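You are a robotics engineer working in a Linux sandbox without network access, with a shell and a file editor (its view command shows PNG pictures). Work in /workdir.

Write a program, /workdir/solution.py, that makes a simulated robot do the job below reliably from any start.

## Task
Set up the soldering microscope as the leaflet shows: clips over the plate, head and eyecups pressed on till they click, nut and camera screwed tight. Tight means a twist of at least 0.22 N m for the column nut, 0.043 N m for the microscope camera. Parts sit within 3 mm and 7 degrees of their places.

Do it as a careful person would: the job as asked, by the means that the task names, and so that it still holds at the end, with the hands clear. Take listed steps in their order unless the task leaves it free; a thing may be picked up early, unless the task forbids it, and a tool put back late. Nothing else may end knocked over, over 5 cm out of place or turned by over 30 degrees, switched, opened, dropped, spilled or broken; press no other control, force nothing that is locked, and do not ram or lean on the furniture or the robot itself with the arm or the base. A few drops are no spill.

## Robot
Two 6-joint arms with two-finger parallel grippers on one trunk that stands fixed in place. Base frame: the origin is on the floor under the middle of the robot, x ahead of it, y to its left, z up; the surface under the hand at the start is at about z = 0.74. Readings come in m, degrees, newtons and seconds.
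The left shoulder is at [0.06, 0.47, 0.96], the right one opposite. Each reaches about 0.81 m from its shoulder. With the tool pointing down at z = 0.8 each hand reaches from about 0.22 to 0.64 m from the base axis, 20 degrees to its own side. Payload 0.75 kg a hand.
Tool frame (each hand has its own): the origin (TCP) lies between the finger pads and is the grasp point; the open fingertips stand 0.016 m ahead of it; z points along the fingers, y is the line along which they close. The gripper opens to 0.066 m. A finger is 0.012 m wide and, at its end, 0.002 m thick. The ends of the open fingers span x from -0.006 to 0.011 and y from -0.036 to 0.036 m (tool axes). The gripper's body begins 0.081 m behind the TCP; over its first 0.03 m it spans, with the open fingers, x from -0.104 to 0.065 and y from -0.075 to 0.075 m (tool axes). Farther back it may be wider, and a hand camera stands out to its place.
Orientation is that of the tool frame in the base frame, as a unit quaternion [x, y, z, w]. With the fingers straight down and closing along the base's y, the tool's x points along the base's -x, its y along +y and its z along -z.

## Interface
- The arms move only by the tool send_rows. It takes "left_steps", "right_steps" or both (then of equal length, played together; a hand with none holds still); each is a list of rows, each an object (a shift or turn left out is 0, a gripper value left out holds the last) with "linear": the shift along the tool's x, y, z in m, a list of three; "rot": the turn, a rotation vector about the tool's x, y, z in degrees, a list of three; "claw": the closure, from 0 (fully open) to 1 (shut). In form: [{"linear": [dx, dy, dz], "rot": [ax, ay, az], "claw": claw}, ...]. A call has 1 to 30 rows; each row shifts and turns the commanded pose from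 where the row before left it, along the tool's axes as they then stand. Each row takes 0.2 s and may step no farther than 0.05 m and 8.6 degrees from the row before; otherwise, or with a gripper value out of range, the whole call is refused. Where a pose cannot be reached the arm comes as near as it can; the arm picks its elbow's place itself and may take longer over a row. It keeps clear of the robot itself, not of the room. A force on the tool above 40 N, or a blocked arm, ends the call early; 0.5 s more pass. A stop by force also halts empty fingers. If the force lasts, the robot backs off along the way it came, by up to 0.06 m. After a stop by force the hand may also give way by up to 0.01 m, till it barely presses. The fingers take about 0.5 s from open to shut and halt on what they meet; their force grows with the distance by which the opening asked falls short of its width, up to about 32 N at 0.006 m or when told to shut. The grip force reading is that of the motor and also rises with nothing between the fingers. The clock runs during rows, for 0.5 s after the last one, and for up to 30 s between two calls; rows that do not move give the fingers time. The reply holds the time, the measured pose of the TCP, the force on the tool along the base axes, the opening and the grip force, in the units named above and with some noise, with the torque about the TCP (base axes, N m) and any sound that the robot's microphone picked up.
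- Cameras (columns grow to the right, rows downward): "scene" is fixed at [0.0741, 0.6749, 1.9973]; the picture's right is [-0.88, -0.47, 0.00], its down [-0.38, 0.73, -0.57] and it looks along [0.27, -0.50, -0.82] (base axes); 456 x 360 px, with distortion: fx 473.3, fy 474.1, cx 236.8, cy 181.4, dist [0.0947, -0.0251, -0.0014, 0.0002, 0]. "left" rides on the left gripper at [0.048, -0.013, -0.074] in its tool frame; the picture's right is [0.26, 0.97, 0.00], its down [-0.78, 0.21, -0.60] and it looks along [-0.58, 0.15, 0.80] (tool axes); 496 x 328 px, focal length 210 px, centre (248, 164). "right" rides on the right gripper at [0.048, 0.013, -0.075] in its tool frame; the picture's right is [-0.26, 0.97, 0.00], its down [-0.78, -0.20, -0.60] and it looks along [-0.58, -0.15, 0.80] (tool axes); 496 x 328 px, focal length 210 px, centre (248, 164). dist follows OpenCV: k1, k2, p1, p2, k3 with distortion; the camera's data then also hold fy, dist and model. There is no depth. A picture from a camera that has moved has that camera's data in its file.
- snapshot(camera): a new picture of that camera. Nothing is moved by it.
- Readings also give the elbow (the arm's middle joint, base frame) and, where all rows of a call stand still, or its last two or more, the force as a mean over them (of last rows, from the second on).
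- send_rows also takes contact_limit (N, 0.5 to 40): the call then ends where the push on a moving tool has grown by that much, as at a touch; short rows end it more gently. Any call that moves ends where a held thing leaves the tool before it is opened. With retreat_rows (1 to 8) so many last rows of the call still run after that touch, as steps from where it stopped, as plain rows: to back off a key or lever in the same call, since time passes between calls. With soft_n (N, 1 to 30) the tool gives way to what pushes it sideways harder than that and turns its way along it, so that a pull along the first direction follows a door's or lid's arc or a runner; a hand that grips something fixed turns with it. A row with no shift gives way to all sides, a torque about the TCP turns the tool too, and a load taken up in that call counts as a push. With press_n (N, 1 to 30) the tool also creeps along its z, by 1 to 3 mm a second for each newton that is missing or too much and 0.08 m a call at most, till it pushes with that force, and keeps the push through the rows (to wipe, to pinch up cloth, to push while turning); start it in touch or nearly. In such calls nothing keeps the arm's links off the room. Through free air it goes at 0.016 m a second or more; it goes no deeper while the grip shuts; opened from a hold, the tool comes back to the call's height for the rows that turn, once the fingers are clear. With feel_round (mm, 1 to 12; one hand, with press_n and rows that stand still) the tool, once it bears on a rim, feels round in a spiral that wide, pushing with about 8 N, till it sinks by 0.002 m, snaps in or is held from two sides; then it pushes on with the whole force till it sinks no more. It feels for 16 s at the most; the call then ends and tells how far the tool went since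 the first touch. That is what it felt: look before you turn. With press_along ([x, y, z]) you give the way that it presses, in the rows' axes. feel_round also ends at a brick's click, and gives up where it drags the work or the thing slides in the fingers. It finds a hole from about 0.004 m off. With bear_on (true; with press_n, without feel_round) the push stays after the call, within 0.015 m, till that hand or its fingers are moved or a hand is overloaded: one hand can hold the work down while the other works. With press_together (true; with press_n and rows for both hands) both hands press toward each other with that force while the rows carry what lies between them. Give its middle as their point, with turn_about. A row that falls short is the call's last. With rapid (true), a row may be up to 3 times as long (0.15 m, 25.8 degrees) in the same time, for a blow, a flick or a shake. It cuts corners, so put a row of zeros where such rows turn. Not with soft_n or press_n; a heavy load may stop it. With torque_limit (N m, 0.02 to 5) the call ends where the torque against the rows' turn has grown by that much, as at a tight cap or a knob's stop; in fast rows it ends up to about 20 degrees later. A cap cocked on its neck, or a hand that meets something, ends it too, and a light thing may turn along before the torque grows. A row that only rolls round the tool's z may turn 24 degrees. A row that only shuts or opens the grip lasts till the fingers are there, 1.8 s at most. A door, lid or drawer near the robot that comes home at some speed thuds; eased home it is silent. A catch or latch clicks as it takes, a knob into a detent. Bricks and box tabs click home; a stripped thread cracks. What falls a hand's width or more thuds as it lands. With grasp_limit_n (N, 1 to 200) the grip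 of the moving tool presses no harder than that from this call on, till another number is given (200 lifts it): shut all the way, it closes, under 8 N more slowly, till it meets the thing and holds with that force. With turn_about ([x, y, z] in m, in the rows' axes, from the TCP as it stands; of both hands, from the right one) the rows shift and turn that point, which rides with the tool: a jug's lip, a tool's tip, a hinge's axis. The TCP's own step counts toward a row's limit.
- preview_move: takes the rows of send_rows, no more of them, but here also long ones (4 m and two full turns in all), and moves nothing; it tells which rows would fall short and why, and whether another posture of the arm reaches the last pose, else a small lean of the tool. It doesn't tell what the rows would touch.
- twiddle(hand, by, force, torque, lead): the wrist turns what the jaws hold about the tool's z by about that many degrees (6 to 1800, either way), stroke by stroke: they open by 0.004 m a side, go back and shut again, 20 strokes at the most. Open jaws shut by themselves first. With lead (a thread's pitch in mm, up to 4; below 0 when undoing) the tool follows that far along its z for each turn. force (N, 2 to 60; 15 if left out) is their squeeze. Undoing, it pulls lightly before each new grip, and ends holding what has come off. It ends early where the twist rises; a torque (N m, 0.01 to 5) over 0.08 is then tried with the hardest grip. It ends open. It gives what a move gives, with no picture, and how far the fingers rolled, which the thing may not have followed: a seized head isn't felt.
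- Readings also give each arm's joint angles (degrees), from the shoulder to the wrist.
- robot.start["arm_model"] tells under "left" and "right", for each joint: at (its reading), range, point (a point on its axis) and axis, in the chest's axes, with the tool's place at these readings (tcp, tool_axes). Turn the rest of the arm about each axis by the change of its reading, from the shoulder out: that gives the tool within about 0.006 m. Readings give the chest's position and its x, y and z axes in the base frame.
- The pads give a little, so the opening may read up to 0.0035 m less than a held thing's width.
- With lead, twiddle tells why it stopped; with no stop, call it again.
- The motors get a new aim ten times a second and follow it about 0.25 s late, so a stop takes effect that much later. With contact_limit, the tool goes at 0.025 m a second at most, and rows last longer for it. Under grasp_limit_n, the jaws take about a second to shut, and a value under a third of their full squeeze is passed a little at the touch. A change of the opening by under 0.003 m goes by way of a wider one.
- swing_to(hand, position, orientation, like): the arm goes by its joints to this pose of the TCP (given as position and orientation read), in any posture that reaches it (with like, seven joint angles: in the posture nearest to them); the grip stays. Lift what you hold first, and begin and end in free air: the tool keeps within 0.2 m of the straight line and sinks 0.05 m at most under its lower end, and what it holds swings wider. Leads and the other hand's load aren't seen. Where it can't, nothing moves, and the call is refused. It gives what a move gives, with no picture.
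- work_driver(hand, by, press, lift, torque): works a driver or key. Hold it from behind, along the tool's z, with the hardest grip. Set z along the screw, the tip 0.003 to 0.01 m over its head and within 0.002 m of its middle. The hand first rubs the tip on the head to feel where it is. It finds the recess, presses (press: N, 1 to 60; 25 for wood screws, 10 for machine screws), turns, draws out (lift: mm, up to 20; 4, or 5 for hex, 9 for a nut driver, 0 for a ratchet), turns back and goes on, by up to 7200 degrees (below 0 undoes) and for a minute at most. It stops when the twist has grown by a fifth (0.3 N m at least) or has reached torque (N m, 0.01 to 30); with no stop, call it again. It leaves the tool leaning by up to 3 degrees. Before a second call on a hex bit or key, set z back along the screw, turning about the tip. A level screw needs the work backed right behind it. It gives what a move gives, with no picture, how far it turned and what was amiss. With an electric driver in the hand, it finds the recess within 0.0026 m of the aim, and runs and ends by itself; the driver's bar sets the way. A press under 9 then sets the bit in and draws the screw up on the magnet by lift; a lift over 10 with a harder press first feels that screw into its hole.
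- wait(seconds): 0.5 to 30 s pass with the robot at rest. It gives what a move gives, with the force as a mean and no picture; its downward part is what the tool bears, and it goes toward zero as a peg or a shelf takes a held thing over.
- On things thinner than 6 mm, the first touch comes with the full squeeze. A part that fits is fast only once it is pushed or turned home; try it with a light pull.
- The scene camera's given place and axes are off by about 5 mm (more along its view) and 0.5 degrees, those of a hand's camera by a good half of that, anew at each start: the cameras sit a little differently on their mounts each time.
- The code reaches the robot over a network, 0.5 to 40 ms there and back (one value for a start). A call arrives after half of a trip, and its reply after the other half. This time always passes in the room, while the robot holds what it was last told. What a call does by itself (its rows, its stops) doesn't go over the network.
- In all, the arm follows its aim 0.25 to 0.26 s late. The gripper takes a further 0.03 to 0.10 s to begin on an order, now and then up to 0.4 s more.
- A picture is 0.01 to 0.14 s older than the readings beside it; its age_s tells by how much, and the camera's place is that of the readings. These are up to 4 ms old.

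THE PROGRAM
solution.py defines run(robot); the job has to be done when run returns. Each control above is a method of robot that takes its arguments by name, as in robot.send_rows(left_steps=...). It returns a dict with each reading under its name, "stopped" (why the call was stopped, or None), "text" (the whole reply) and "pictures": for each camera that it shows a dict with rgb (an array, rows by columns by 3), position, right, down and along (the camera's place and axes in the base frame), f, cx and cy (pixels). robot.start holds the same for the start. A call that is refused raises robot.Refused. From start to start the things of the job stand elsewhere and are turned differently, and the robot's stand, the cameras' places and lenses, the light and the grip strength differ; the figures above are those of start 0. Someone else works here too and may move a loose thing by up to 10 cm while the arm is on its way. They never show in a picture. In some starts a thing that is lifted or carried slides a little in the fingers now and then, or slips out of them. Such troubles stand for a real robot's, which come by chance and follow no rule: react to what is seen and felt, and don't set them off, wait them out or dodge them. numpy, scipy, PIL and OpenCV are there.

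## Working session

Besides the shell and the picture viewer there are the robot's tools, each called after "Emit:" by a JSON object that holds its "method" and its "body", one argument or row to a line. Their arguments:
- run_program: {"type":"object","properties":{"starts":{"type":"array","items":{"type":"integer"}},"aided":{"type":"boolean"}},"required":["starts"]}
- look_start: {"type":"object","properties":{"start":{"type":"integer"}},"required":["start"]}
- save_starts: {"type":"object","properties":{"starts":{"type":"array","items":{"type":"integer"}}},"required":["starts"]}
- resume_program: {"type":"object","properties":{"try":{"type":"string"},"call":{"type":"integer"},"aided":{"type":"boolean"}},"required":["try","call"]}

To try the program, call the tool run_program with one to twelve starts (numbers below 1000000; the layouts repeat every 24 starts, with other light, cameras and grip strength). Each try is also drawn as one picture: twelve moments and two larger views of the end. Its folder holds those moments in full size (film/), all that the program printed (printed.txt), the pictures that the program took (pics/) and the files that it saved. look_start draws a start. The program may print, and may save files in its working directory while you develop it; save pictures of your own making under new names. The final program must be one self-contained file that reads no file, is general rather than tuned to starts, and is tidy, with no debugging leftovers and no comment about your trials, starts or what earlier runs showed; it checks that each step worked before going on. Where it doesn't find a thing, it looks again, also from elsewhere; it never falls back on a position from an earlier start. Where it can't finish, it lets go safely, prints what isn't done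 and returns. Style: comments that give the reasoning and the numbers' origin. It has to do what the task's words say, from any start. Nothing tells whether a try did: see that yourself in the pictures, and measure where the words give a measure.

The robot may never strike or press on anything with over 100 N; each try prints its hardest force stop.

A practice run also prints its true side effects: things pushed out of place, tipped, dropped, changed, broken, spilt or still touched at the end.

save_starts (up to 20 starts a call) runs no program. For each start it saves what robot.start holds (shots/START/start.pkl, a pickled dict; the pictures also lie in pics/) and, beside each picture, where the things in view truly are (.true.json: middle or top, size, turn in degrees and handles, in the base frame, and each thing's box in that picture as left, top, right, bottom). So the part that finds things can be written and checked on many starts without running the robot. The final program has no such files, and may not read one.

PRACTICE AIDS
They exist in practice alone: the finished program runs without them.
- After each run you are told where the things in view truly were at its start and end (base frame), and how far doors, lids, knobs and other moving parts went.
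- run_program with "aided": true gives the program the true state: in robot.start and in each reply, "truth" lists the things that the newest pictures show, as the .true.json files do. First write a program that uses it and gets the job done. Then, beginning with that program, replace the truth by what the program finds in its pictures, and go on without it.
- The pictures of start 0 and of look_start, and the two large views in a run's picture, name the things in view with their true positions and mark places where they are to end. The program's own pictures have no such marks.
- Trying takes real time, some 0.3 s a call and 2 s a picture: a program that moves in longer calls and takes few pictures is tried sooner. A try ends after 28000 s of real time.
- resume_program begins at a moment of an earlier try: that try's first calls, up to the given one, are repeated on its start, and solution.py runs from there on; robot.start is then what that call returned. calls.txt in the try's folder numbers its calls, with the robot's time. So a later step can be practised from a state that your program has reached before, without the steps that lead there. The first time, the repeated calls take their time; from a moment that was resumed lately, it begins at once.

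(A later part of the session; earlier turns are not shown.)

```bash
cd /workdir && cat src/e_vision.py dbg.py dbg_common.py
```

```text
# ---------------------------------------------------------------- fitting shapes to pictures

class View:
    """A picture without distortion and the camera's pose. `near` holds what rides with the
    camera (fingers, a held part), at poses in the camera's axes."""

    def __init__(self, picture):
        self.f = float(picture["f"])
        self.centre = np.array([picture["cx"], picture["cy"]], float) - 0.5   # pixel middles at whole numbers
        rgb = np.ascontiguousarray(picture["rgb"])
        if picture.get("dist") is not None:
            K = np.array([[self.f, 0, self.centre[0]], [0, self.f, self.centre[1]], [0, 0, 1]])
            lens = K.copy()
            lens[1, 1] = picture.get("fy", self.f)
            rgb = cv2.undistort(rgb, lens, np.array(picture["dist"], float), None, K)
        self.rgb = rgb
        self.size = np.array(rgb.shape[1::-1])
        axes = np.array([picture["right"], picture["down"], picture["along"]], float).T
        self.T = pose(Rotation.from_matrix(axes).as_matrix(), picture["position"])
        self.near, self.prior, self.info = [], self.T.copy(), None

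    def smooth(self, sigma):
        return cv2.GaussianBlur(self.rgb.astype(np.float32), (0, 0), sigma)

    def pixels(self, local):
        return local[..., :2] / np.maximum(local[..., 2:], 1e-4) * self.f + self.centre

    def project(self, points):
        return self.pixels(apply(inv(self.T), points))

    def rays(self, uv):
        return np.concatenate([(uv - self.centre) / self.f, np.ones(uv.shape[:-1] + (1,))], -1)

    def inside(self, uv, border=2):
        return ((uv >= border) & (uv <= self.size - 1 - border)).all(-1)

    def placed(self, things):
        """Each thing in sight, with its pose in the camera's axes."""
        back = inv(self.T)
        listed = [(t, back @ t.T) for t in things if t not in self.near] + [(t, t.T) for t in self.near]
        cone = np.arctan(np.linalg.norm(self.size) / 2 / self.f)
        middles = np.array([apply(M, t.shape.middle) for t, M in listed]).reshape(-1, 3)
        off = np.hypot(middles[:, 0], middles[:, 1]) * np.cos(cone) - middles[:, 2] * np.sin(cone)
        return [pair for pair, o in zip(listed, off) if o < pair[0].shape.radius]


def lookup(image, uv):
    flat = uv.reshape(-1, 2).astype(np.float32)
    width = 1024                                # remap takes no more than 32767 rows or columns
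    grid = np.resize(flat, (len(flat) // width + 1, width, 2)) if len(flat) else np.zeros((1, 1, 2), np.float32)
    out = cv2.remap(image, grid, None, cv2.INTER_LINEAR, borderMode=cv2.BORDER_REPLICATE)
    return out.reshape((-1,) + image.shape[2:])[:len(flat)].reshape(uv.shape[:-1] + image.shape[2:])


def shade(colours, upward):
    """The room's light comes from above: sides show about 0.7 of a top's brightness."""
    lit = np.array(colours, float)
    lit[..., :3] *= (0.68 + np.where(upward > 0, 0.32, 0.2) * upward)[..., None]
    return lit


def cast(view, placed, uv):
    """What each pixel should show: depth, shaded colour and the index into `placed` (-1: nothing known)."""
    depth, colour, which = np.full(len(uv), np.inf), np.zeros((len(uv), 4)), np.full(len(uv), -1)
    if not len(uv) or not placed:
        return depth, colour, which
    low, high = uv.min(0), uv.max(0)
    gathered = []
    for k, (thing, M) in enumerate(placed):
        shape = thing.shape
        middle = apply(M, shape.middle)
        if middle[2] > 1.5 * shape.radius:
            span = 2 * view.f * shape.radius / (middle[2] - shape.radius)
            if (view.pixels(middle) + span < low).any() or (view.pixels(middle) - span > high).any():
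                continue
        normals, vertices = shape.normals @ M[:3, :3].T, apply(M, shape.vertices)
        front = (normals * vertices[shape.quads[:, 0]]).sum(1) < 0
        gathered.append((vertices[shape.quads[front]], normals[front], shape.colours[front], np.full(front.sum(), k)))
    if not gathered:
        return depth, colour, which
    corners, normals, colours, owner = (np.concatenate(part) for part in zip(*gathered))
    # Faces and pixels meet in cells of 4 px, so that each face is tried on few pixels only.
    flat = view.pixels(corners)
    first = np.floor((np.maximum(flat.min(1), low) - low) / 4).astype(int)
    last = np.floor((np.minimum(flat.max(1), high) - low) / 4).astype(int)
    cell = ((uv - low) // 4).astype(int)
    columns, rows = cell.max(0) + 1
    key = cell[:, 1] * columns + cell[:, 0]
    order = np.argsort(key)
    starts = np.searchsorted(key[order], np.arange(columns * rows + 1))
    usable = (last >= first).all(1) & (corners[..., 2].max(1) > 0.005)
    face, row = spread(np.where(usable, last[:, 1] - first[:, 1] + 1, 0))
    begin = starts[(first[face, 1] + row) * columns + first[face, 0]]
    run, step = spread(starts[(first[face, 1] + row) * columns + last[face, 0] + 1] - begin)
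    face, pixel = face[run], order[begin[run] + step]
    rays, sides = view.rays(uv), np.cross(corners, np.roll(corners, -1, 1))
    for side in range(4):
        within = np.einsum("ij,ij->i", sides[face, side], rays[pixel]) <= 1e-14
        face, pixel = face[within], pixel[within]
    far = (normals * corners[:, 0]).sum(1)[face] / (np.einsum("ij,ij->i", normals[face], rays[pixel]) - 1e-15)
    order = np.argsort(-far)
    order = order[far[order] > 0]
    face, pixel = face[order], pixel[order]
    depth[pixel], which[pixel] = far[order], owner[face]
    colour[pixel] = shade(colours[face], normals[face] @ view.T[2, :3])
    return depth, colour, which


class Outline:
    """Points on the visible edges of some things, with the step in colour expected across each."""

    def __init__(self, view, things, wanted, spacing=2.5, most=450):
        placed = view.placed(things)
        parts = [(np.zeros((0, 3)), np.zeros((0, 3)), np.zeros(0, int), np.zeros(0, int), np.zeros((0, 3)))]
        for k, (thing, M) in enumerate(placed):
            if thing in wanted:
                points, tangents, source = self.along_edges(view, thing.shape, M, spacing, most)
                parts.append((points, tangents, np.full(len(points), k), np.full(len(points), wanted.index(thing)), source))
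        points, tangents, own, owner, source = (np.concatenate(part) for part in zip(*parts))
        uv = view.pixels(points)
        way = unit(view.pixels(points + 1e-4 * tangents) - uv)
        normal = np.c_[way[:, 1], -way[:, 0]]
        depth, colour, which = cast(view, placed, np.vstack([uv, uv + 1.2 * normal, uv - 1.2 * normal]))
        depth, colour, which = depth.reshape(3, -1), colour.reshape(3, -1, 4), which.reshape(3, -1)
        unknown = (which[1:] < 0).any(0)
        step = (colour[1, :, :3] - colour[2, :, :3]) / (colour[1:, :, :3].mean((0, 2)) + 25)[:, None]
        size = np.linalg.norm(step, axis=1) / np.sqrt(3)
        shiny = colour[1:, :, 3].any(0)
        # Something nearer right beside an edge would be taken for it.
        crowded = ((depth[1:] < points[:, 2] - 12 * MM) & (which[1:] != own)).any(0)
        keep = ((depth[0] > points[:, 2] - 1.5 * MM) & view.inside(uv, 3) & ~crowded & (which[1:] == own).any(0)
                & ((size > 0.08) | unknown | (shiny & (which[1] != which[2]))))
        self.sure = (~unknown & (size > np.where(shiny, 0.5, 0.25)))[keep]
        self.size = np.where(unknown, 0.3, size)[keep]
        self.points, self.tangents, self.uv, self.normal = points[keep], tangents[keep], uv[keep], normal[keep]
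        self.step, self.owner, self.source = unit(step[keep]), owner[keep], source[keep]

    @staticmethod
    def along_edges(view, shape, M, spacing, most):
        vertices = apply(M, shape.vertices)
        front = ((shape.normals @ M[:3, :3].T) * vertices[shape.quads[:, 0]]).sum(1) < 0
        a, b = front[shape.edges[:, 2]], front[shape.edges[:, 3]]
        shown = (a != b) | (shape.sharp & a)
        edges, spans = shape.edges[shown], shape.spans[shown]
        start, way = vertices[edges[:, 0]], vertices[edges[:, 1]] - vertices[edges[:, 0]]
        ends = start[:, None] + way[:, None] * spans[..., None]
        uv = view.pixels(ends)
        length = np.linalg.norm(uv[:, 1] - uv[:, 0], axis=1) * ((ends[..., 2] > 0.015).all(1) & view.inside(uv).any(1))
        total = np.r_[0, np.cumsum(length)]
        marks = np.arange(spacing / 2, total[-1], max(spacing, total[-1] / (3 * most)))
        piece = np.searchsorted(total, marks) - 1
        u = spans[piece, 0] + (marks - total[piece]) / length[piece] * (spans[piece, 1] - spans[piece, 0])
        return start[piece] + way[piece] * u[:, None], unit(way[piece]), np.c_[edges[piece, :2], u]

    def response(self, change, level):
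        """How much a change of colour per pixel (..., points, 3) looks like the expected edge."""
        change = change / (level[..., None] + 25) / np.sqrt(3)
        return np.where(self.sure, (change * self.step).sum(-1), np.linalg.norm(change, axis=-1))

    def search(self, view, reach):
        """The three best edges across each point: their offsets in px and how credible each is."""
        s = np.arange(-reach - 1, reach + 1.1, 0.5)
        line = self.uv + s[:, None, None] * self.normal
        side = np.c_[-self.normal[:, 1], self.normal[:, 0]]
        image = view.smooth(0.6)
        profile = sum(lookup(image, line + k * side) for k in (-1, 0, 1)) / 3
        r = self.response(profile[2:] - profile[:-2], profile[np.abs(s) < 2.1].mean((0, 2)))
        before, here, after = r[:-2], r[1:-1], r[2:]
        # A sharp step spreads over about two pixels; weak ones must still stand out of the grain.
        full = np.clip(0.3 * self.size, 0.07, 0.25)
        credit = np.clip((here - 0.018) / full, 0, 1.5) * (here >= before) * (here > after)
        credit *= view.inside(line[2:-2], 1)
        offsets = s[2:-2, None] + 0.25 * (after - before) / np.maximum(2 * here - before - after, 1e-6)
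        best = np.argsort(-credit, axis=0)[:3]
        credit = np.take_along_axis(credit, best, 0)
        return np.where(credit > 0, np.take_along_axis(offsets, best, 0), 0).T, credit.T

    def slopes(self, view):
        """Pixels across the edge for each metre that a point moves, in the camera's axes."""
        x, y, z = self.points.T
        across = self.normal * view.f / z[:, None]
        return np.c_[across, -(across[:, 0] * x + across[:, 1] * y) / z]


def information(T, shift_mm, turn_deg, lever=np.zeros(3)):
    """Inverse covariance of a pose that is known this well along and about the axes of T;
    the shift is that of the point at `lever` from its origin."""
    info, link = np.zeros((6, 6)), np.eye(6)
    for k, sigma in enumerate((np.ones(3) * shift_mm * MM, np.ones(3) * turn_deg * DEG)):
        info[3 * k:3 * k + 3, 3 * k:3 * k + 3] = T[:3, :3] @ np.diag(sigma ** -2.0) @ T[:3, :3].T
    link[:3, 3:] = np.cross(lever, np.eye(3))
    return link.T @ info @ link


EDGE_SIGMA = 1.2        # px; well above the scatter of 0.3, since neighbouring points err together


def fit(views, things, loose, marks=(), reaches=(6, 3, 2)):
    """Moves the things in `loose` (thing: information on its present pose; bases first) and each camera
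    that has `info` until the edges of `loose` and `marks` lie on the pictures' edges.
    Returns for each of those things the share of its edge points found and their number."""
    wanted = list(loose) + [t for t in marks if t not in loose]
    unknowns = list(loose) + [v for v in views if v.info is not None]
    priors = [(t.T.copy(), loose[t]) for t in loose] + [(v.prior, v.info) for v in unknowns[len(loose):]]
    count = 6 * len(unknowns)
    if not views:
        return {thing: (0.0, 0) for thing in wanted}
    for reach in reaches:
        blocks = []
        for view in views:
            outline = Outline(view, things, wanted)
            offsets, credit = outline.search(view, reach)
            slopes, J = outline.slopes(view), np.zeros((len(offsets), count))
            for k, thing in enumerate(wanted):
                own, riding = outline.owner == k, thing in view.near
                frame = np.eye(4) if riding else view.T
                g, X = slopes[own] @ frame[:3, :3].T, apply(frame, outline.points[own])
                mover = thing
                while mover not in loose and mover.base is not None:
                    mover = mover.base
                if mover in loose:
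                    j = 6 * unknowns.index(mover)
                    J[own, j:j + 6] = np.c_[g, np.cross(X - mover.T[:3, 3], g)]
                if view.info is not None and not riding:
                    j = 6 * unknowns.index(view)
                    J[own, j:j + 6] = -np.c_[g, np.cross(X - view.T[:3, 3], g)]
            blocks.append((J, offsets, credit, np.where(outline.sure, 1.0, 0.4), outline.owner))
        J, offsets, credit, trust, owner = (np.concatenate(part) for part in zip(*blocks))
        held, pull, step = np.zeros((count, count)), np.zeros(count), np.zeros(count)
        for k, (unknown, (T, info)) in enumerate(zip(unknowns, priors)):
            held[6 * k:6 * k + 6, 6 * k:6 * k + 6] = info
            pull[6 * k:6 * k + 6] = info @ difference(T, unknown.T)
        # Each point is shared among its candidate edges and "no edge"; the sharing narrows step by step.
        for sigma in np.geomspace(reach / 2, max(0.5, reach / 6), 7) if count else ():
            like = credit * np.exp(-0.5 * ((offsets - (J @ step)[:, None]) / sigma) ** 2)
            total = like.sum(1) + 1e-9
            weight = trust * total / (total + 0.25) / EDGE_SIGMA ** 2
            aim = (like * offsets).sum(1) / total
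            step = np.linalg.solve(J.T @ (J * weight[:, None]) + held, J.T @ (weight * aim) + pull)
        for unknown, T in [(unknown, twist(unknown.T, own)) for unknown, own in zip(unknowns, step.reshape(-1, 6))]:
            unknown.T = T
    found = (np.minimum(2 * credit, 1) * (np.abs(offsets - (J @ step)[:, None]) < 0.9)).max(1)
    if count:
        spread_of = np.linalg.inv(J.T @ (J * weight[:, None]) + held)
        for k, unknown in enumerate(unknowns):
            unknown.covariance = spread_of[6 * k:6 * k + 6, 6 * k:6 * k + 6]
    return {thing: ((trust * found)[owner == k].sum() / (trust[owner == k].sum() + 3), int((owner == k).sum()))
            for k, thing in enumerate(wanted)}


def edge_scores(view, outline, motions, blur=1.3):
    """How well an outline lies on edges after each of many rigid motions in the camera's axes."""
    image = view.smooth(blur)
    across, down = (cv2.Sobel(image, cv2.CV_32F, 1 - k, k, scale=1 / 8) for k in (0, 1))
    level, trust = image.mean(2), np.where(outline.sure, 1.0, 0.4)
    full = np.clip(0.3 * outline.size, 0.07, 0.25) / blur
    scores = []
    for M in np.array_split(motions, len(motions) * len(trust) // 150000 + 1):
        uv = view.pixels(outline.points @ M[:, :3, :3].transpose(0, 2, 1) + M[:, None, :3, 3])
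        change = lookup(across, uv) * outline.normal[:, :1] + lookup(down, uv) * outline.normal[:, 1:]
        r = np.clip(outline.response(change, lookup(level, uv)) / full, -0.5, 1) * view.inside(uv)
        scores.append(r @ trust / (trust.sum() + 3))
    return np.concatenate(scores)


def aim_camera(view, things, marks, degrees):
    """Turns a camera that may point wrong by this much so that the marks fall on the picture's edges."""
    for span, step, blur in ((degrees, 1.0, 2.5), (1.5, 0.5, 1.5)):
        outline = Outline(view, things, list(marks), spacing=6, most=70)
        line = np.arange(-span, span + 0.01, step)
        turns = np.array(list(itertools.product(line, line, np.arange(-span, span + 0.01, 2 * step)))) * DEG
        motions = np.tile(np.eye(4), (len(turns), 1, 1))
        motions[:, :3, :3] = Rotation.from_rotvec(turns).as_matrix()
        scores = edge_scores(view, outline, motions, blur)
        view.T = view.T @ inv(motions[scores.argmax()])
    return scores.max()


# ================= practice harness =================
import pickle,sys,os,traceback
np.set_printoptions(precision=1,suppress=True,linewidth=200)
CAP=4500
class Tap:
    def __init__(s,robot,n=0): s.r=robot; s.n=n; s.start=robot.start; s.Refused=robot.Refused; s.truth={}
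    def __getattr__(s,k):
        f=getattr(s.r,k)
        def g(**a):
            if time.time()-DBG['t0']>CAP: raise RuntimeError('time cap')
            s.n+=1; o=f(**a); s.last=o
            if o.get('truth'): s.truth=o['truth']
            extra={k:v for k,v in o.items() if not k.startswith(('left_','right_','chest')) and k not in('t','text','pictures','truth','stopped','taken') and 'allow' not in k}
            extra={k:v for k,v in extra.items() if not k.startswith('stop')}
            if extra or o.get('stopped'): log('REPLY',k,o.get('stopped'),extra)
            return o
        return g
DBG=dict(t0=time.time(),ims=[],log=None)
def log(*a):
    r=DBG['robot']; print(f'[{r.n}]',*a,file=DBG['log'],flush=True)
def say(*a):
    log(*a); print(f"[{DBG['robot'].n}]",*a)
def state(job):
    sc=job.scene; K=job.kit
    return dict(n=job.robot.n,start=DBG['start'],board=sc.board.T,stand=sc.stand.T,leaflet=None if sc.leaflet is None else sc.leaflet.T,
      parts=[dict(T=p.T,mounted=p.mounted,done=p.done,inscene=p in sc.parts) for p in K],
      arms=[dict(values=a.cal.values,spread=a.cal.spread,samples=[(v.q,v.T,v.covariance) for v in a.cal.samples],slack=(a.slack.state,a.slack.spread),command=a.command,
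        held=None if a.held is None else K.index(a.held),hold=a.hold,pinch=a.pinch,local=a.local,strength=a.strength) for a in sc.arms])
def checkpoint(job,name):
    pickle.dump(state(job),open(f'ck_{job.robot.n}.pkl','wb')); log('CHECKPOINT',name,f"real {time.time()-DBG['t0']:.0f}s cpu {time.process_time():.0f}s")
def restore(robot,S):
    now=robot.start; robot.start=S['start']; job=Job(robot); sc=job.scene; sc.set_board(S['board']); sc.leaflet=None if S['leaflet'] is None else Thing(LEAFLET,S['leaflet'],'leaflet')
    sc.stand.T=S.get('stand',S['board'])
    for p,e in zip(job.kit,S['parts']):
        p.T=e['T']
        p.done=e.get('done',e['mounted'] and not(p.tight and p.offset()[1]>2*MM))
        if e['mounted']: p.settle(p.offset()[1] if p.tight and p.offset()[1]>2*MM else 0)
        if e['inscene']: sc.parts.append(p)
    class V: pass
    for a,e in zip(sc.arms,S['arms']):
        a.cal.set(e['values']); a.cal.spread=e['spread']
        for q,T,c in e['samples']: v=V(); v.q,v.T,v.covariance=q,T,c; a.cal.samples.append(v)
        a.slack.state,a.slack.spread=e['slack']; a.command,a.hold,a.pinch,a.local=[e[k] for k in('command','hold','pinch','local')]
        a.held=None if e['held'] is None else job.kit[e['held']]
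        if now is not None: a.read(now)
    return job
def start_no(): return int(os.path.basename(os.getcwd()).split('start')[1].split('_')[0])
def vs_truth(p):
    job=DBG['job']; T=[x for x in (job.robot.truth or []) if x['name']==p.name]
    if not T: return ''
    c=apply(inv(job.scene.board.T),p.middle)+stand_of(start_no())+[0,.001,0]; e=min(T,key=lambda x:np.linalg.norm(x['centre']-c))
    return f"truth-me {(e['centre']-c)/MM} tilt {e['tilt']}/{angle_between(p.T[:3,2],EZ):.0f}"
def flush_images():
    if DBG['ims']: cv2.imwrite(f"im_{DBG['robot'].n}.jpg",cv2.resize(tile(DBG['ims'],3),None,fx=.7,fy=.7,interpolation=cv2.INTER_AREA)); DBG['ims']=[]
_observe=observe
def observe(arm,loose,earlier=(),slid=1.0,reaches=(5,3,2)):
    b={t:t.T.copy() for t in loose}; h=None if arm.held is None else arm.hold.copy()
    v,f=_observe(arm,loose,earlier,slid,reaches); q=arm.cal.tool(arm.q)
    s=f'look local {mmdeg(difference(arm.local@q,q))} stand {mmdeg(difference(arm.scene.stand.T,arm.scene.board.T))[[0,1,5]]} {f[arm.scene.stand][0]:.2f}'
    for t in loose: s+=f' | {t.name} {f[t][0]:.2f}/{f[t][1]} d{mmdeg(difference(t.T,b[t]))} {vs_truth(t)}'
    if h is not None: P=pose(None,arm.pinch); s+=f' | held {f[arm.held][0]:.2f}/{f[arm.held][1]} d{mmdeg(difference(arm.hold@P,h@P))} {vs_truth(arm.held)}'
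    log(s); sc=arm.scene; K=DBG['job'].kit
    pickle.dump(dict(n=DBG['robot'].n,rgb=v.rgb,f=v.f,centre=v.centre,T=v.T,info=v.info,prior=v.prior,mount=arm.cal.mount,opening=arm.opening,board=sc.board.T,stand=sc.stand.T,parts=[(p.T,p in sc.parts,p.mounted) for p in K],
        held=None if arm.held is None else K.index(arm.held),hold=arm.hold,loose=[K.index(t) for t in loose if t in K],truth=DBG['robot'].truth),open('obs.pkl','ab'))
    im=draw(v,[t for t in sc.things if t is not arm.held],list(loose)+v.near[1:]+sc.marks,2)[:520,130:860].copy(); cv2.putText(im,str(DBG['robot'].n),(5,25),0,.8,(0,255,255),2); DBG['ims'].append(im)
    if len(DBG['ims'])>=9: flush_images()
    return v,f
_line=Arm.line
def line(self,T,step=15*MM,free=True):
    a=self.tool(); _line(self,T,step,free); log(f'  line {np.linalg.norm(T[:3,3]-a[:3,3])/MM:.0f} miss',mmdeg(difference(self.tool(),T)),'F',np.array(self.reply[self.side+'_wrist_force']))
Arm.line=line
_learn=Slack.learn
def learn(self,w,load,way,lag):
    arm=[a for a in DBG['job'].scene.arms if a.slack is self][0]
    if arm.held is not None:
        r=(lag-self.lag(w,load,way)+self.state[:,2])*np.abs(way); g=load/arm.held.mass/STIFFNESS*np.abs(way); W=g/self.SCATTER**2
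        if W@g>0: log(f'   mass {arm.held.name} {arm.held.mass+W@r/(W@g):.2f} +- {(W@g)**-.5:.2f}')
    _learn(self,w,load,way,lag)
Slack.learn=learn
_grip=Arm.grip
def grip(self,opening,**k):
    a=self.tool(); _grip(self,opening,**k); log(f'  grip {opening/MM:.1f} -> {self.opening/MM:.1f}',self.reply[self.side+'_finger_force'],mmdeg(difference(self.tool(),a)))
Arm.grip=grip
def _wrapP(name):
    f=getattr(Placing,name)
    def g(self,*a,**k):
        h=self.height; r=f(self,*a,**k)
        log(f' {name}{tuple(round(x,4) for x in a)} h {h/MM:.1f} -> {self.height/MM:.1f} off',mmdeg(difference(self.part.T,self.goal))[[0,1,3,4,5]],'F',np.array(self.arm.reply[self.arm.side+'_wrist_force'])); return r
    setattr(Placing,name,g)
for _n in('touch','enter','lower','stir','click'): _wrapP(_n)
_settle=Part.settle
def settle(self,height=0.):
    o=self.offset()
    if not self.mounted and 'job' in DBG: log('settle',self.name,np.array([o[0]/MM,o[1]/MM,o[2],o[3]]))
    _settle(self,height)
Part.settle=settle
_next=next_move
def next_move(scene,part,rng,shunned):
    t=time.time(); m=_next(scene,part,rng,shunned); log('PLAN',m.part.name,m.arm.side,f'cost {m.cost:.1f} lean {m.grasp.lean} final {m.final} {time.time()-t:.0f}s'); return m
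_stroke=Screwing.stroke
def stroke(self,n,push):
    a=self.start; r=_stroke(self,n,push); T=[x['yaw'] for x in DBG['robot'].truth or [] if x['name'] in(self.part.name,self.part.parent.name)]
    log(f'STROKE {self.arm.side} lean {self.grasp.lean} {a:.0f}->{self.last:.0f} push {push:.0f} h {self.part.offset()[1]/MM:.1f}',r[0]/MM,r[1]*100,T); return r
Screwing.stroke=stroke
_print=print
def print(*a,**k):
    if 'file' not in k and DBG['log'] and not str(a[0]).startswith('['): log('PRINT',*a); a=(f"[{DBG['robot'].n}]",)+a
    _print(*a,**k)
def begin(robot,resume=None):
    DBG['log']=open('log.txt','w'); S=None if resume is None else pickle.load(open(resume,'rb'))
    DBG['robot']=r=Tap(robot,S['n'] if S else 0); DBG['start']=S['start'] if S else robot.start
    DBG['job']=job=restore(r,S) if S else Job(r); return job
def report(job):
    for p in job.kit:
        if p.mounted: log('  ',p.name,'off seat',mmdeg(difference(p.T,p.seat))[:3],f'tilt {angle_between(p.T[:3,2],p.seat[:3,2]):.1f}')
def draw(v,things,wanted,s=2):
    im=cv2.resize((255*(v.rgb[...,::-1]/255.)**.75).astype('u1'),None,fx=s,fy=s,interpolation=cv2.INTER_CUBIC)
    o=Outline(v,things,list(wanted),spacing=2); off,cr=o.search(v,2); ok=((cr>.2)&(np.abs(off)<.9)).any(1)
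    for p,su,k in zip(o.uv,o.sure,ok): cv2.circle(im,tuple(((p+.5)*s*16-8).astype(int)),14,((0,255,0) if su else (255,255,0)) if k else ((0,0,255) if su else (255,0,255)),-1,cv2.LINE_AA,4)
    return im
def tile(P,n):
    h=max(p.shape[0] for p in P); w=max(p.shape[1] for p in P)
    P=[np.pad(p,((0,h-p.shape[0]),(0,w-p.shape[1]),(0,0))) for p in P]
    P=P+[P[0]*0+255]*(-len(P)%n); return np.vstack([np.hstack(P[i:i+n]) for i in range(0,len(P),n)])
def mmdeg(d): return np.r_[d[:3]/MM,d[3:]/DEG]
STANDS={0:(.442,-.099),1:(.342,.05),22:(.342,.05),7:(.442,.05),11:(.442,.05),8:(.342,.15),13:(.342,.15),9:(.392,.05),18:(.392,.05),10:(.392,-.2),16:(.392,-.2),20:(.392,-.2),15:(.392,.1),23:(.392,.1),19:(.392,-.1)}
def stand_of(s): return np.r_[STANDS.get(s%24,(.392,0)),.748]
class Fake:
    def __init__(s,n): s.start=pickle.load(open(f'/workdir/shots/{n}/start.pkl','rb'))
```

```bash
cd /workdir && cat src/j_plan.py src/h_survey.py
```

```text
# ---------------------------------------------------------------- choosing arm and grasp

PLAY = 9 * MM                                   # the least by which the fingers open beyond a part


class Site:
    """A pose at which a part is taken up or put down, and what each grasp costs there.
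    The part comes and goes along `way`, over the length `run`."""

    def __init__(self, scene, part, T, way=EZ, run=25 * MM, variants=None):
        self.scene, self.part, self.T, self.way, self.run = scene, part, T, way, run
        self.variants = part.spins if variants is None else variants
        self.known = {}

    def costs(self, arm, wanted):
        """For the wanted grasps (a mask): the least cost of each, and the variant of the pose that has it."""
        grasps = self.part.grasps
        cost, choice = self.known.setdefault(arm, (np.full(len(grasps), np.nan), np.zeros(len(grasps), int)))
        new = np.flatnonzero(wanted & np.isnan(cost))
        if len(new):
            tools = self.T @ self.variants @ np.array([grasps[k].T for k in new])[:, None]
            table = self.rate(arm, tools.reshape(-1, 4, 4)).reshape(len(new), -1)
            cost[new], choice[new] = table.min(1), table.argmin(1)
        return np.where(wanted, cost, np.inf), choice

    def rate(self, arm, tools, margin=2.5 * MM):
        """Little room in the joints, little clearance, a hand that lies flat and a laden shoulder all cost."""
        along = [pose(None, self.way * self.run * u) @ tools for u in (0.35, 1)]
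        q = arm.angles(np.array([tools, tools @ at(z=-20), tools @ at(z=-45), *along]))
        room = arm.room(q).min(0)
        cost, alive = np.full(len(tools), np.inf), np.flatnonzero((room > 3) & (tools[:, 2, 2] < 0.1))
        gap = np.full(len(tools), np.inf)
        for k, allowance in enumerate(np.array([0, 3, 6, 0, 4]) * MM):
            gap[alive] = np.minimum(gap[alive], arm.gaps(q[k, alive], min(self.part.width + PLAY, arm.WIDEST), skip=[self.part],
                                                         tips=2 * MM) - allowance)
            alive = alive[gap[alive] > margin]
        q = q[0, alive]
        cost[alive] = (np.maximum(22 - room[alive], 0) ** 2 / 60 + np.maximum(9 - gap[alive] / MM, 0) ** 2 / 10
                       + 1.5 * (1 + tools[alive, 2, 2]) + 0.1 * q[:, 3] ** 2 + 0.05 * q[:, 5] ** 2
                       + 2 * np.maximum(0.4 - arm.spare(q, self.part), 0))
        return cost


def lying_at(scene, part):
    """Where a loose part is now, with all the ways in which that pose can be read."""
    variants = part.spins
    if part.round:                              # one of its spins has the fingers close exactly level
        variants = turn(EZ, heading(part.T[2, :2])) @ variants
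    if part.flip is not None:
        variants = np.concatenate([variants, variants @ part.flip])
    return Site(scene, part, part.T, variants=variants)


def seat_of(scene, part):
    return Site(scene, part, part.seat, part.seat[:3, 2], part.entry + 22 * MM)


class Move:
    """The cheapest way for one arm to carry a part from one site to another."""

    def __init__(self, source, target, arms, shunned=()):
        self.part, self.target, self.cost, self.final = source.part, target, np.inf, False
        part = source.part
        own = np.array([grasp.cost for grasp in part.grasps])
        for arm in arms:
            first, second = (target, source) if target.known and not source.known else (source, target)
            total = own + first.costs(arm, own < np.inf)[0]
            total += second.costs(arm, total < self.cost)[0]
            for other, grasp in shunned:        # what went wrong before is tried again only for want of better
                total += 2.5 * (other is arm) * np.array([np.allclose(g.T, grasp.T, atol=0.1) for g in part.grasps])
            k = total.argmin()
            if total[k] < self.cost:
                self.cost, self.arm, self.grasp = total[k], arm, part.grasps[k]
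                self.taken, self.given = (site.variants[site.known[arm][1][k]] for site in (source, target))


def free_spots(scene, part, reach):
    """Flat places on the board and the table with nothing within `reach`."""
    spots = apply(scene.board.T, grid(np.arange(*WORK_X, .012), np.arange(*WORK_Y, .012), [0]))
    rim = turns(EZ, range(0, 360, 45))[:, :3, 0] * (min(reach, 30 * MM) + 4 * MM)
    ground = np.array([scene.ground(spots + offset) for offset in rim])
    spots[:, 2] = ground[0]
    on_bench = apply(inv(scene.board.T), spots)[:, 0] > WORK_X[0] + reach + 15 * MM
    spots = spots[on_bench & (np.ptp(ground, axis=0) == 0) & (np.abs(apply(inv(scene.board.T), spots)[:, 1]) < 0.5)]
    column = spots[:, None] + np.outer([6, 30, 60], EZ) * MM
    gaps = scene.clearance(column, 0, [scene.table, scene.board, part], horizon=reach + 30 * MM) - reach
    return spots[gaps > 8 * MM], gaps[gaps > 8 * MM]


def rests(scene, part, rng):
    """Places where a part can be set down to be grasped anew, in the ways that it stands or lies still."""
    lies = [] if part.shape is CLIP else [np.eye(4)]
    if abs(part.T[2, 2]) < 0.6:
        lies.append(pose(align(part.T[:3, 2], part.T[:3, 2] * [1, 1, 0]) @ part.T[:3, :3]))
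    elif part.T[2, 2] < 0 and part.flip is None:
        lies.append(turn(EY, 90))
    sites = []
    for lie in lies:
        spots, gaps = free_spots(scene, part, np.linalg.norm(apply(lie, part.skin - part.shape.middle)[:, :2], axis=1).max())
        # Where both arms reach, and in each arm's easy reach; roomy places first.
        far = np.array([np.linalg.norm(spots - arm.chain.shoulder, axis=1) for arm in scene.arms])
        merits, chosen = [far.max(0)] * 4 + [np.abs(one - 0.53) + 0.1 * far.max(0) for one in far] * 2, []
        for merit in merits:
            merit = merit - 3 * gaps + sum(np.linalg.norm(spots - spots[k], axis=1) < 0.05 for k in chosen)
            chosen += [merit.argmin()] if len(spots) else []
        count = 1 if part.round and lie[2, 2] > 0.9 else 2 if len(part.spins) == 4 and lie[2, 2] > 0.9 else 5
        for k in chosen:
            for T in turns(EZ, rng.uniform(0, 360) + np.arange(count) * (45 if count == 2 else 72)) @ lie:
                T[:3, 3] = spots[k] - T[:3, :3] @ part.shape.middle
                T[2, 3] += spots[k, 2] - apply(T, part.shape.vertices)[:, 2].min()
                sites.append(Site(scene, part, T))
    return sites


def making_room(scene, part, rng):
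    """If neighbours hem a part in: the move that takes the worst of them away."""
    everything = scene.parts

    def ease(without):
        scene.parts = [other for other in everything if other not in without]
        here = lying_at(scene, part)
        cost = Move(here, here, scene.arms).cost
        scene.parts = everything
        return cost

    def gap(other):
        return other.shape.distance(apply(inv(other.T) @ part.T, part.skin)).min()

    near = sorted((other for other in everything if other is not part and not other.mounted and gap(other) < 0.07), key=gap)
    if near and ease([]) > ease(near) + 12:
        for other in sorted(near, key=lambda other: ease([other])):
            here = lying_at(scene, other)
            moves = [Move(here, rest, scene.arms) for rest in rests(scene, other, rng)
                     if np.linalg.norm(rest.T[:3, 3] - part.middle) > 0.13]
            if moves and min(move.cost for move in moves) < 25:
                return min(moves, key=lambda move: move.cost)
    return None


def next_move(scene, part, rng, shunned):
    """Straight to the seat if that is easy; else to the rest from which the whole way is cheapest."""
    here, seat = lying_at(scene, part), seat_of(scene, part)
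    best = Move(here, seat, scene.arms, shunned)
    least, best.final = best.cost, True
    if least < 9:
        return best
    room = making_room(scene, part, rng)
    if room is not None:
        return room
    # A clip swivels in its hole, so it may go in askew and be set right from above.
    askew = [Site(scene, part, T, EZ, part.entry + 22 * MM) for T in part.seat @ turns(EZ, [-90, -60, -30, 30, 60, 90])
             if part.shape is CLIP]
    for rest in askew + rests(scene, part, rng):
        there = Move(here, rest, scene.arms, shunned)
        if there.cost + 4 < least:
            # A rest with no way on still counts if it stands the part up or brings it nearer.
            gain = 5 * (rest.T[2, 2] - part.T[2, 2]) + 10 * np.linalg.norm(part.T[:2, 3] - seat.T[:2, 3]) \
                - 10 * np.linalg.norm(rest.T[:2, 3] - seat.T[:2, 3])
            onward = [Move(rest, seat, scene.arms).cost, 60 - 5 * gain]
            if min(onward) > 20 and there.cost + 12 < least:
                onward += [Move(rest, hole, scene.arms).cost + 6 for hole in askew]
            if there.cost + 4 + min(onward) < least:
                best, least = there, there.cost + 4 + min(onward)
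    if least == np.inf:
        raise Trouble(f"no hand can take the {part.name} where it lies")
    return best


# ---------------------------------------------------------------- a first look round

WORK_X, WORK_Y = (-0.19, 0.38), (-0.59, 0.59)           # the bench within the arms' reach, in the board's axes


def sweep(view, things, movers, xs, ys, yaws):
    """Slides things that share a pose over the table to where their edges fit a picture best."""
    T = movers[0].T
    for blur in (2.5, 1.2):
        outline = Outline(view, things, movers, spacing=3, most=40)
        tried = grid(xs, ys, yaws)
        places = poses(turns(EZ, tried[:, 2])[:, :3, :3] @ T[:3, :3], T[:3, 3] + tried * [1, 1, 0])
        scores = edge_scores(view, outline, inv(view.T) @ places @ inv(T) @ view.T, blur)
        T = places[scores.argmax()]
        for thing in movers:
            thing.T = T.copy()
        xs, ys, yaws = (np.linspace(-1.5, 1.5, 13) * (line[1] - line[0]) for line in (xs, ys, yaws))
    return scores.max()


def find_board(view, scene):
    """The board with the stand, and the leaflet, in the scene camera's picture."""
    scene.set_board(shift(0.42, 0, TABLE_Z + BOARD_THICKNESS))
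    things = [scene.trunk] + scene.fixed
    score = sweep(view, things, scene.marks, np.arange(-.16, .17, .012), np.arange(-.36, .37, .012), np.arange(-30, 31, 2.5))
    scene.set_board(scene.board.T)
    leaflet = Thing(LEAFLET, scene.board.T @ at(180, 300, -8), "leaflet")
    leaflet_score = sweep(view, things + [leaflet], [leaflet], np.arange(-.15, .16, .012), np.arange(-.24, .25, .012),
                          np.arange(-30, 31, 3))
    scene.leaflet = leaflet if leaflet_score > 0.2 else None
    return score, leaflet_score


def in_sight(arm, q, points):
    """Which points the hand's camera would show in these postures, with their offsets from it."""
    cameras = arm.cal.tool(q) @ arm.cal.mount
    offsets = points - cameras[:, None, :3, 3]
    local = offsets @ cameras[:, :3, :3]
    u, v = (local[..., k] / np.maximum(local[..., 2], 1e-4) for k in (0, 1))
    # The open fingers leave free the picture's top and a strip down its middle.
    free = (v < -0.28) | (np.abs(u) < 0.24)
    return free & (np.abs(u) < 1.1) & (np.abs(v) < 0.72) & (local[..., 2] > 0.04), offsets


def outlooks(arm, centres, distances, rng):
    """Free postures from which the hand's camera looks at these points from various sides."""
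    count = len(centres)
    outward = np.degrees(np.arctan2(*(centres - arm.chain.shoulder)[:, 1::-1].T))
    T = (turns(EZ, outward + rng.uniform(-70, 70, count)) @ turns(EY, 180 - rng.uniform(-15, 55, count))
         @ turns(EZ, rng.uniform(-100, 100, count)))
    ray = arm.cal.mount[:3, :3] @ unit([0, -0.45, 1])
    T[:, :3, 3] = centres - np.einsum("nij,nj->ni", T[:, :3, :3], arm.cal.mount[:3, 3] + np.outer(distances, ray))
    q = arm.angles(T)
    return q[(arm.room(q) > 8) & (np.abs(q[:, 3]) < 80 * DEG) & (np.abs(q[:, 5]) < 130 * DEG)]


def plan_survey(arms, scene, spots, views, count, distances, rng):
    """Postures that, added to some views, see each of the spots from near by and from several sides."""
    def sightings(arm, q):
        seen, offsets = in_sight(arm, q, spots)
        far, ray = np.linalg.norm(offsets, axis=2), unit(offsets)
        return (np.eye(3) - ray[..., None] * ray[..., None, :]) * (seen * (0.3 / np.maximum(far, 0.2)) ** 3)[..., None, None]

    options, gains, balls = [], [], hand_balls(Arm.WIDEST)
    for arm in arms:
        q = outlooks(arm, spots[rng.integers(len(spots), size=2500)], rng.uniform(*distances, 2500), rng)
        # Parts may stand anywhere: the hand stays 25 mm above the tallest.
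        q = q[(carry(arm.cal.tool(q), balls[:, :3])[..., 2] - balls[:, 3]).min(1) > TABLE_Z + 0.123][:300]
        q = q[arm.gaps(q, Arm.WIDEST) > 25 * MM]
        gains.append(sightings(arm, q))
        options += [(arm, posture) for posture in q]
    gains, chosen = np.concatenate(gains), []
    known = sum((sightings(view.arm, view.q[None])[0] for view in views), np.tile(0.3 * np.eye(3), (len(spots), 1, 1)))
    for _ in range(min(count, len(options))):
        best = np.trace(np.linalg.inv(known + gains), axis1=2, axis2=3).sum(1).argmin()
        known, gains[best] = known + gains[best], 0
        chosen.append(options[best])
    return chosen


def in_turn(postures, start):
    """Orders postures so that each is near the one before."""
    left, ordered = list(postures), []
    while left:
        start = left.pop(int(np.argmin([np.abs(q - start).max() for q in left])))
        ordered.append(start)
    return ordered


def orient(view, scene):
    """Fits a hand camera's pose to the board and the stand, and teaches its arm. Returns whether that worked."""
    view.arm.expect(view)
    doubt = 2.5 * np.degrees(np.sqrt(np.diag(np.linalg.inv(view.info))[3:].max()))
    if doubt > 1.5:
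        aim_camera(view, scene.things, scene.marks, min(np.ceil(doubt) + 1, 8))
    view.info = np.linalg.inv(np.linalg.inv(view.info) + 25 * UNMODELLED)
    found = fit([view], scene.things, {}, scene.marks, (8, 5, 3, 2) if doubt > 1.5 else (5, 3, 2))
    share, count = np.array(list(found.values())).T
    good = count.sum() > 60 and share @ count > 0.45 * count.sum()
    if good:
        view.arm.cal.learn([view])
    return good


def tour(scene, planned):
    """Takes a picture from each planned posture."""
    views = []
    for arm in sorted(scene.arms, key=lambda arm: arm.parked):
        for k, posture in enumerate(in_turn([q for owner, q in planned if owner is arm], arm.q)):
            try:
                scene.use(arm).travel(posture, anchored=k == 0)
            except NoWay:
                continue
            views.append(arm.look())
            orient(views[-1], scene)
    for view in views:
        view.arm.expect(view)
        view.info = None
    return views


def bench_spots(scene):
    spots = apply(scene.board.T, grid(np.arange(*WORK_X, .045)[:-1] + .03, np.arange(*WORK_Y, .045)[:-2] + .05, [0.02]))
    near = np.min([np.linalg.norm(spots - arm.chain.shoulder, axis=1) for arm in scene.arms], 0) < 0.74
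    return spots[near & (scene.clearance(spots[:, None] + 0.08 * EZ, 0.04, [scene.stand] + scene.parts) > 0)]


def first_survey(scene, rng):
    """Pictures of the whole bench from the hands' cameras, which are calibrated on the way."""
    planned = []
    for arm in scene.arms:
        # The stand has the most edges, so the first looks go to it, from sides as different as may be.
        q = outlooks(arm, np.tile(apply(scene.stand.T, [-0.03, 0, 0.02]), (600, 1)), rng.uniform(0.27, 0.33, 600), rng)
        q = q[(arm.gaps(q, Arm.WIDEST) > 29 * MM) & (arm.cal.tool(q)[:, 2, 3] > TABLE_Z + 0.18)]
        planned += [(arm, q[k]) for k in (np.abs(q[:, 5]).argmin(), q[:, 5].argmin(), q[:, 5].argmax())]
    views = tour(scene, planned)
    views += tour(scene, plan_survey(scene.arms, scene, bench_spots(scene), views, 16, (0.24, 0.36), rng))
    for view in views:
        orient(view, scene)
    for view in views:
        view.arm.expect(view)
        view.info = None
    if scene.leaflet is not None:
        fit(views, scene.things, {scene.leaflet: information(scene.leaflet.T, (15, 15, 2), (0.5, 1.5, 3))}, (), (12, 8, 4, 2))
    return views
```

```bash
cd /workdir && ls runs/047_start7 | head -50; grep -h "STROKE" runs/047_start7/log.txt | cut -c1-220
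```

```text
calls.txt
ck_1021.pkl
ck_117.pkl
ck_145.pkl
ck_277.pkl
ck_305.pkl
ck_331.pkl
ck_359.pkl
ck_590.pkl
ck_617.pkl
ck_649.pkl
ck_710.pkl
ck_738.pkl
ck_805.pkl
ck_835.pkl
ck_864.pkl
ck_890.pkl
ck_90.pkl
film
film.png
im_1021.jpg
im_117.jpg
im_145.jpg
im_209.jpg
im_240.jpg
im_277.jpg
im_305.jpg
im_331.jpg
im_359.jpg
im_388.jpg
im_418.jpg
im_487.jpg
im_563.jpg
im_590.jpg
im_617.jpg
im_649.jpg
im_681.jpg
im_710.jpg
im_738.jpg
im_796.jpg
im_805.jpg
im_835.jpg
im_864.jpg
im_890.jpg
im_923.jpg
log.txt
obs.pkl
pics
printed.txt
solution.py
[429] STROKE left lean 30 15->-105 push 0 h 8.0 [36.5 36.5 36.5 36.5 36.5] [-9.  6.  0. 13. 14.] [155.0]
[437] STROKE left lean 30 15->-105 push 0 h 7.5 [37.  37.  37.2 37.2 37.2] [ 4. 10.  3. 14. 12.] [35.0]
[446] STROKE left lean 30 15->-105 push 0 h 7.1 [34.8 34.7 34.4 34.4 34.4] [-14.   7.   4.  10.  12.] [-83.0]
[454] STROKE left lean 30 15->-105 push 0 h 6.6 [36.5 36.4 36.  36.  36.2] [-6.  9.  7. 17. 14.] [151.0]
[462] STROKE left lean 30 15->-105 push 0 h 6.3 [37.3 37.3 37.3 37.3 37.3] [-2.  8.  5. 13. 13.] [29.0]
[470] STROKE left lean 30 15->-105 push 0 h 5.8 [35.9 34.4 34.4 34.4 34.4] [-10.  11.   0.   7.  12.] [-84.0]
[478] STROKE left lean 30 15->-105 push 0 h 5.6 [36.2 36.2 35.9 35.1 34.6] [-17.   8.   3.  12.  14.] [145.0]
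[486] STROKE left lean 30 15->-105 push 0 h 5.0 [36.9 36.9 36.9 36.4 36.4] [ 0.  5.  0. 13.  9.] [17.0]
[494] STROKE left lean 30 15->-105 push 0 h 4.8 [37.1 37.1 37.1 37.1 37.1] [10.  0. -3. 10.  8.] [-105.0]
[503] STROKE left lean 30 15->-105 push 0 h 4.2 [35.5 35.1 34.9 34.8 34.5] [-9. 11. -3. 10.  7.] [140.0]
[512] STROKE left lean 30 15->-105 push 0 h 3.8 [36.3 36.3 36.3 36.  35.8] [-1.  9.  0. 10. 14.] [16.0]
[521] STROKE left lean 30 15->-105 push 0 h 3.5 [37.2 37.2 37.2 37.2 37.2] [-8.  5. -1. 15. 11.] [-104.0]
[530] STROKE left lean 30 15->-105 push 0 h 3.1 [35.7 34.6 34.6 34.6 34.6] [ 5.  9.  2.  9. 14.] [141.0]
[538] STROKE left lean 30 15->-105 push 0 h 2.7 [36.5 36.5 36.5 36.5 36.9] [ 8.  8.  2. 16. 16.] [20.0]
[546] STROKE left lean 30 15->-105 push 0 h 2.2 [37.1 37.1 37.1 37.1 37.1] [-2.  6.  5. 13. 13.] [-100.0]
[554] STROKE left lean 30 15->-105 push 0 h 1.7 [34.8 34.9 34.5 34.5 34.5] [ 5.  6.  3. 12. 14.] [142.0]
[562] STROKE left lean 30 15->-105 push 0 h 1.3 [36.4 36.1 36.1 36.3 36.3] [ 2.  6.  0.  8. 13.] [17.0]
[570] STROKE left lean 30 15->-105 push 0 h 1.1 [37.2 37.2 37.5 37.1 37.1] [-5. 11.  2.  8. 12.] [-104.0]
[578] STROKE left lean 30 15->-105 push 0 h 0.2 [35.7 34.3 34.3 36.4 34.7] [ 8. 11. 32. 56. 24.] [-171.0]
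[586] STROKE left lean 30 15->-105 push 0 h -0.1 [37.1 34.6 35.4 36.3 34.3] [ 0. 27. 31. 41. 19.] [-173.0]
[929] STROKE left lean 20 268->210 push 4 h 2.0 [39.7 40.  40. ] [-3.  5. 13.] [139.0, 91.0]
[936] STROKE left lean 20 301->210 push 5 h 1.6 [39.6 39.6 39.6 39.6] [6. 4. 5. 6.] [139.0, 0.0]
[942] STROKE left lean 20 300->210 push 6 h 1.6 [39.9 39.9 39.6 40. ] [1. 2. 2. 9.] [138.0, -90.0]
[950] STROKE left lean 20 301->210 push 7 h 1.3 [39.6 39.6 39.6 39.6] [-5.  9.  8.  9.] [138.0, 179.0]
[956] STROKE left lean 20 300->210 push 8 h 1.3 [39.8 39.9 39.9 39.9] [ 0.  4.  4. 12.] [138.0, 89.0]
[964] STROKE left lean 20 300->210 push 9 h 0.9 [39.5 39.5 39.5 39.5] [5. 7. 6. 9.] [138.0, -1.0]
[970] STROKE left lean 20 300->210 push 10 h 0.9 [39.7 39.4 39.4 39.4] [3. 4. 6. 6.] [137.0, -91.0]
[977] STROKE left lean 20 300->210 push 11 h 0.2 [39.2 39.2 39.2 39.5] [6. 5. 2. 9.] [137.0, 178.0]
[984] STROKE left lean 20 300->210 push 12 h 0.2 [39.4 39.4 39.5 39.5] [-2.  5.  3. 11.] [137.0, 88.0]
[991] STROKE left lean 20 300->210 push 13 h -0.2 [39.6 39.2 39.2 39.5] [-2.  1.  9.  8.] [136.0, -2.0]
[998] STROKE left lean 20 300->210 push 14 h -0.2 [39.5 39.5 39.4 39.8] [ 9.  3.  5. 13.] [137.0, -92.0]
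[1005] STROKE left lean 20 299->210 push 14 h -0.6 [39.1 39.6 39.5 39.2] [ 5.  9.  5. 11.] [136.0, 177.0]
[1011] STROKE left lean 20 300->210 push 14 h -0.6 [39.4 39.4 39.4 39.4] [ 1. 12. 19. 24.] [80.0, 89.0]
[1018] STROKE left lean 20 301->210 push 14 h -1.0 [39.6 39.4 39.5 39.8] [ 2. 17. 23. 22.] [-9.0, -1.0]
```

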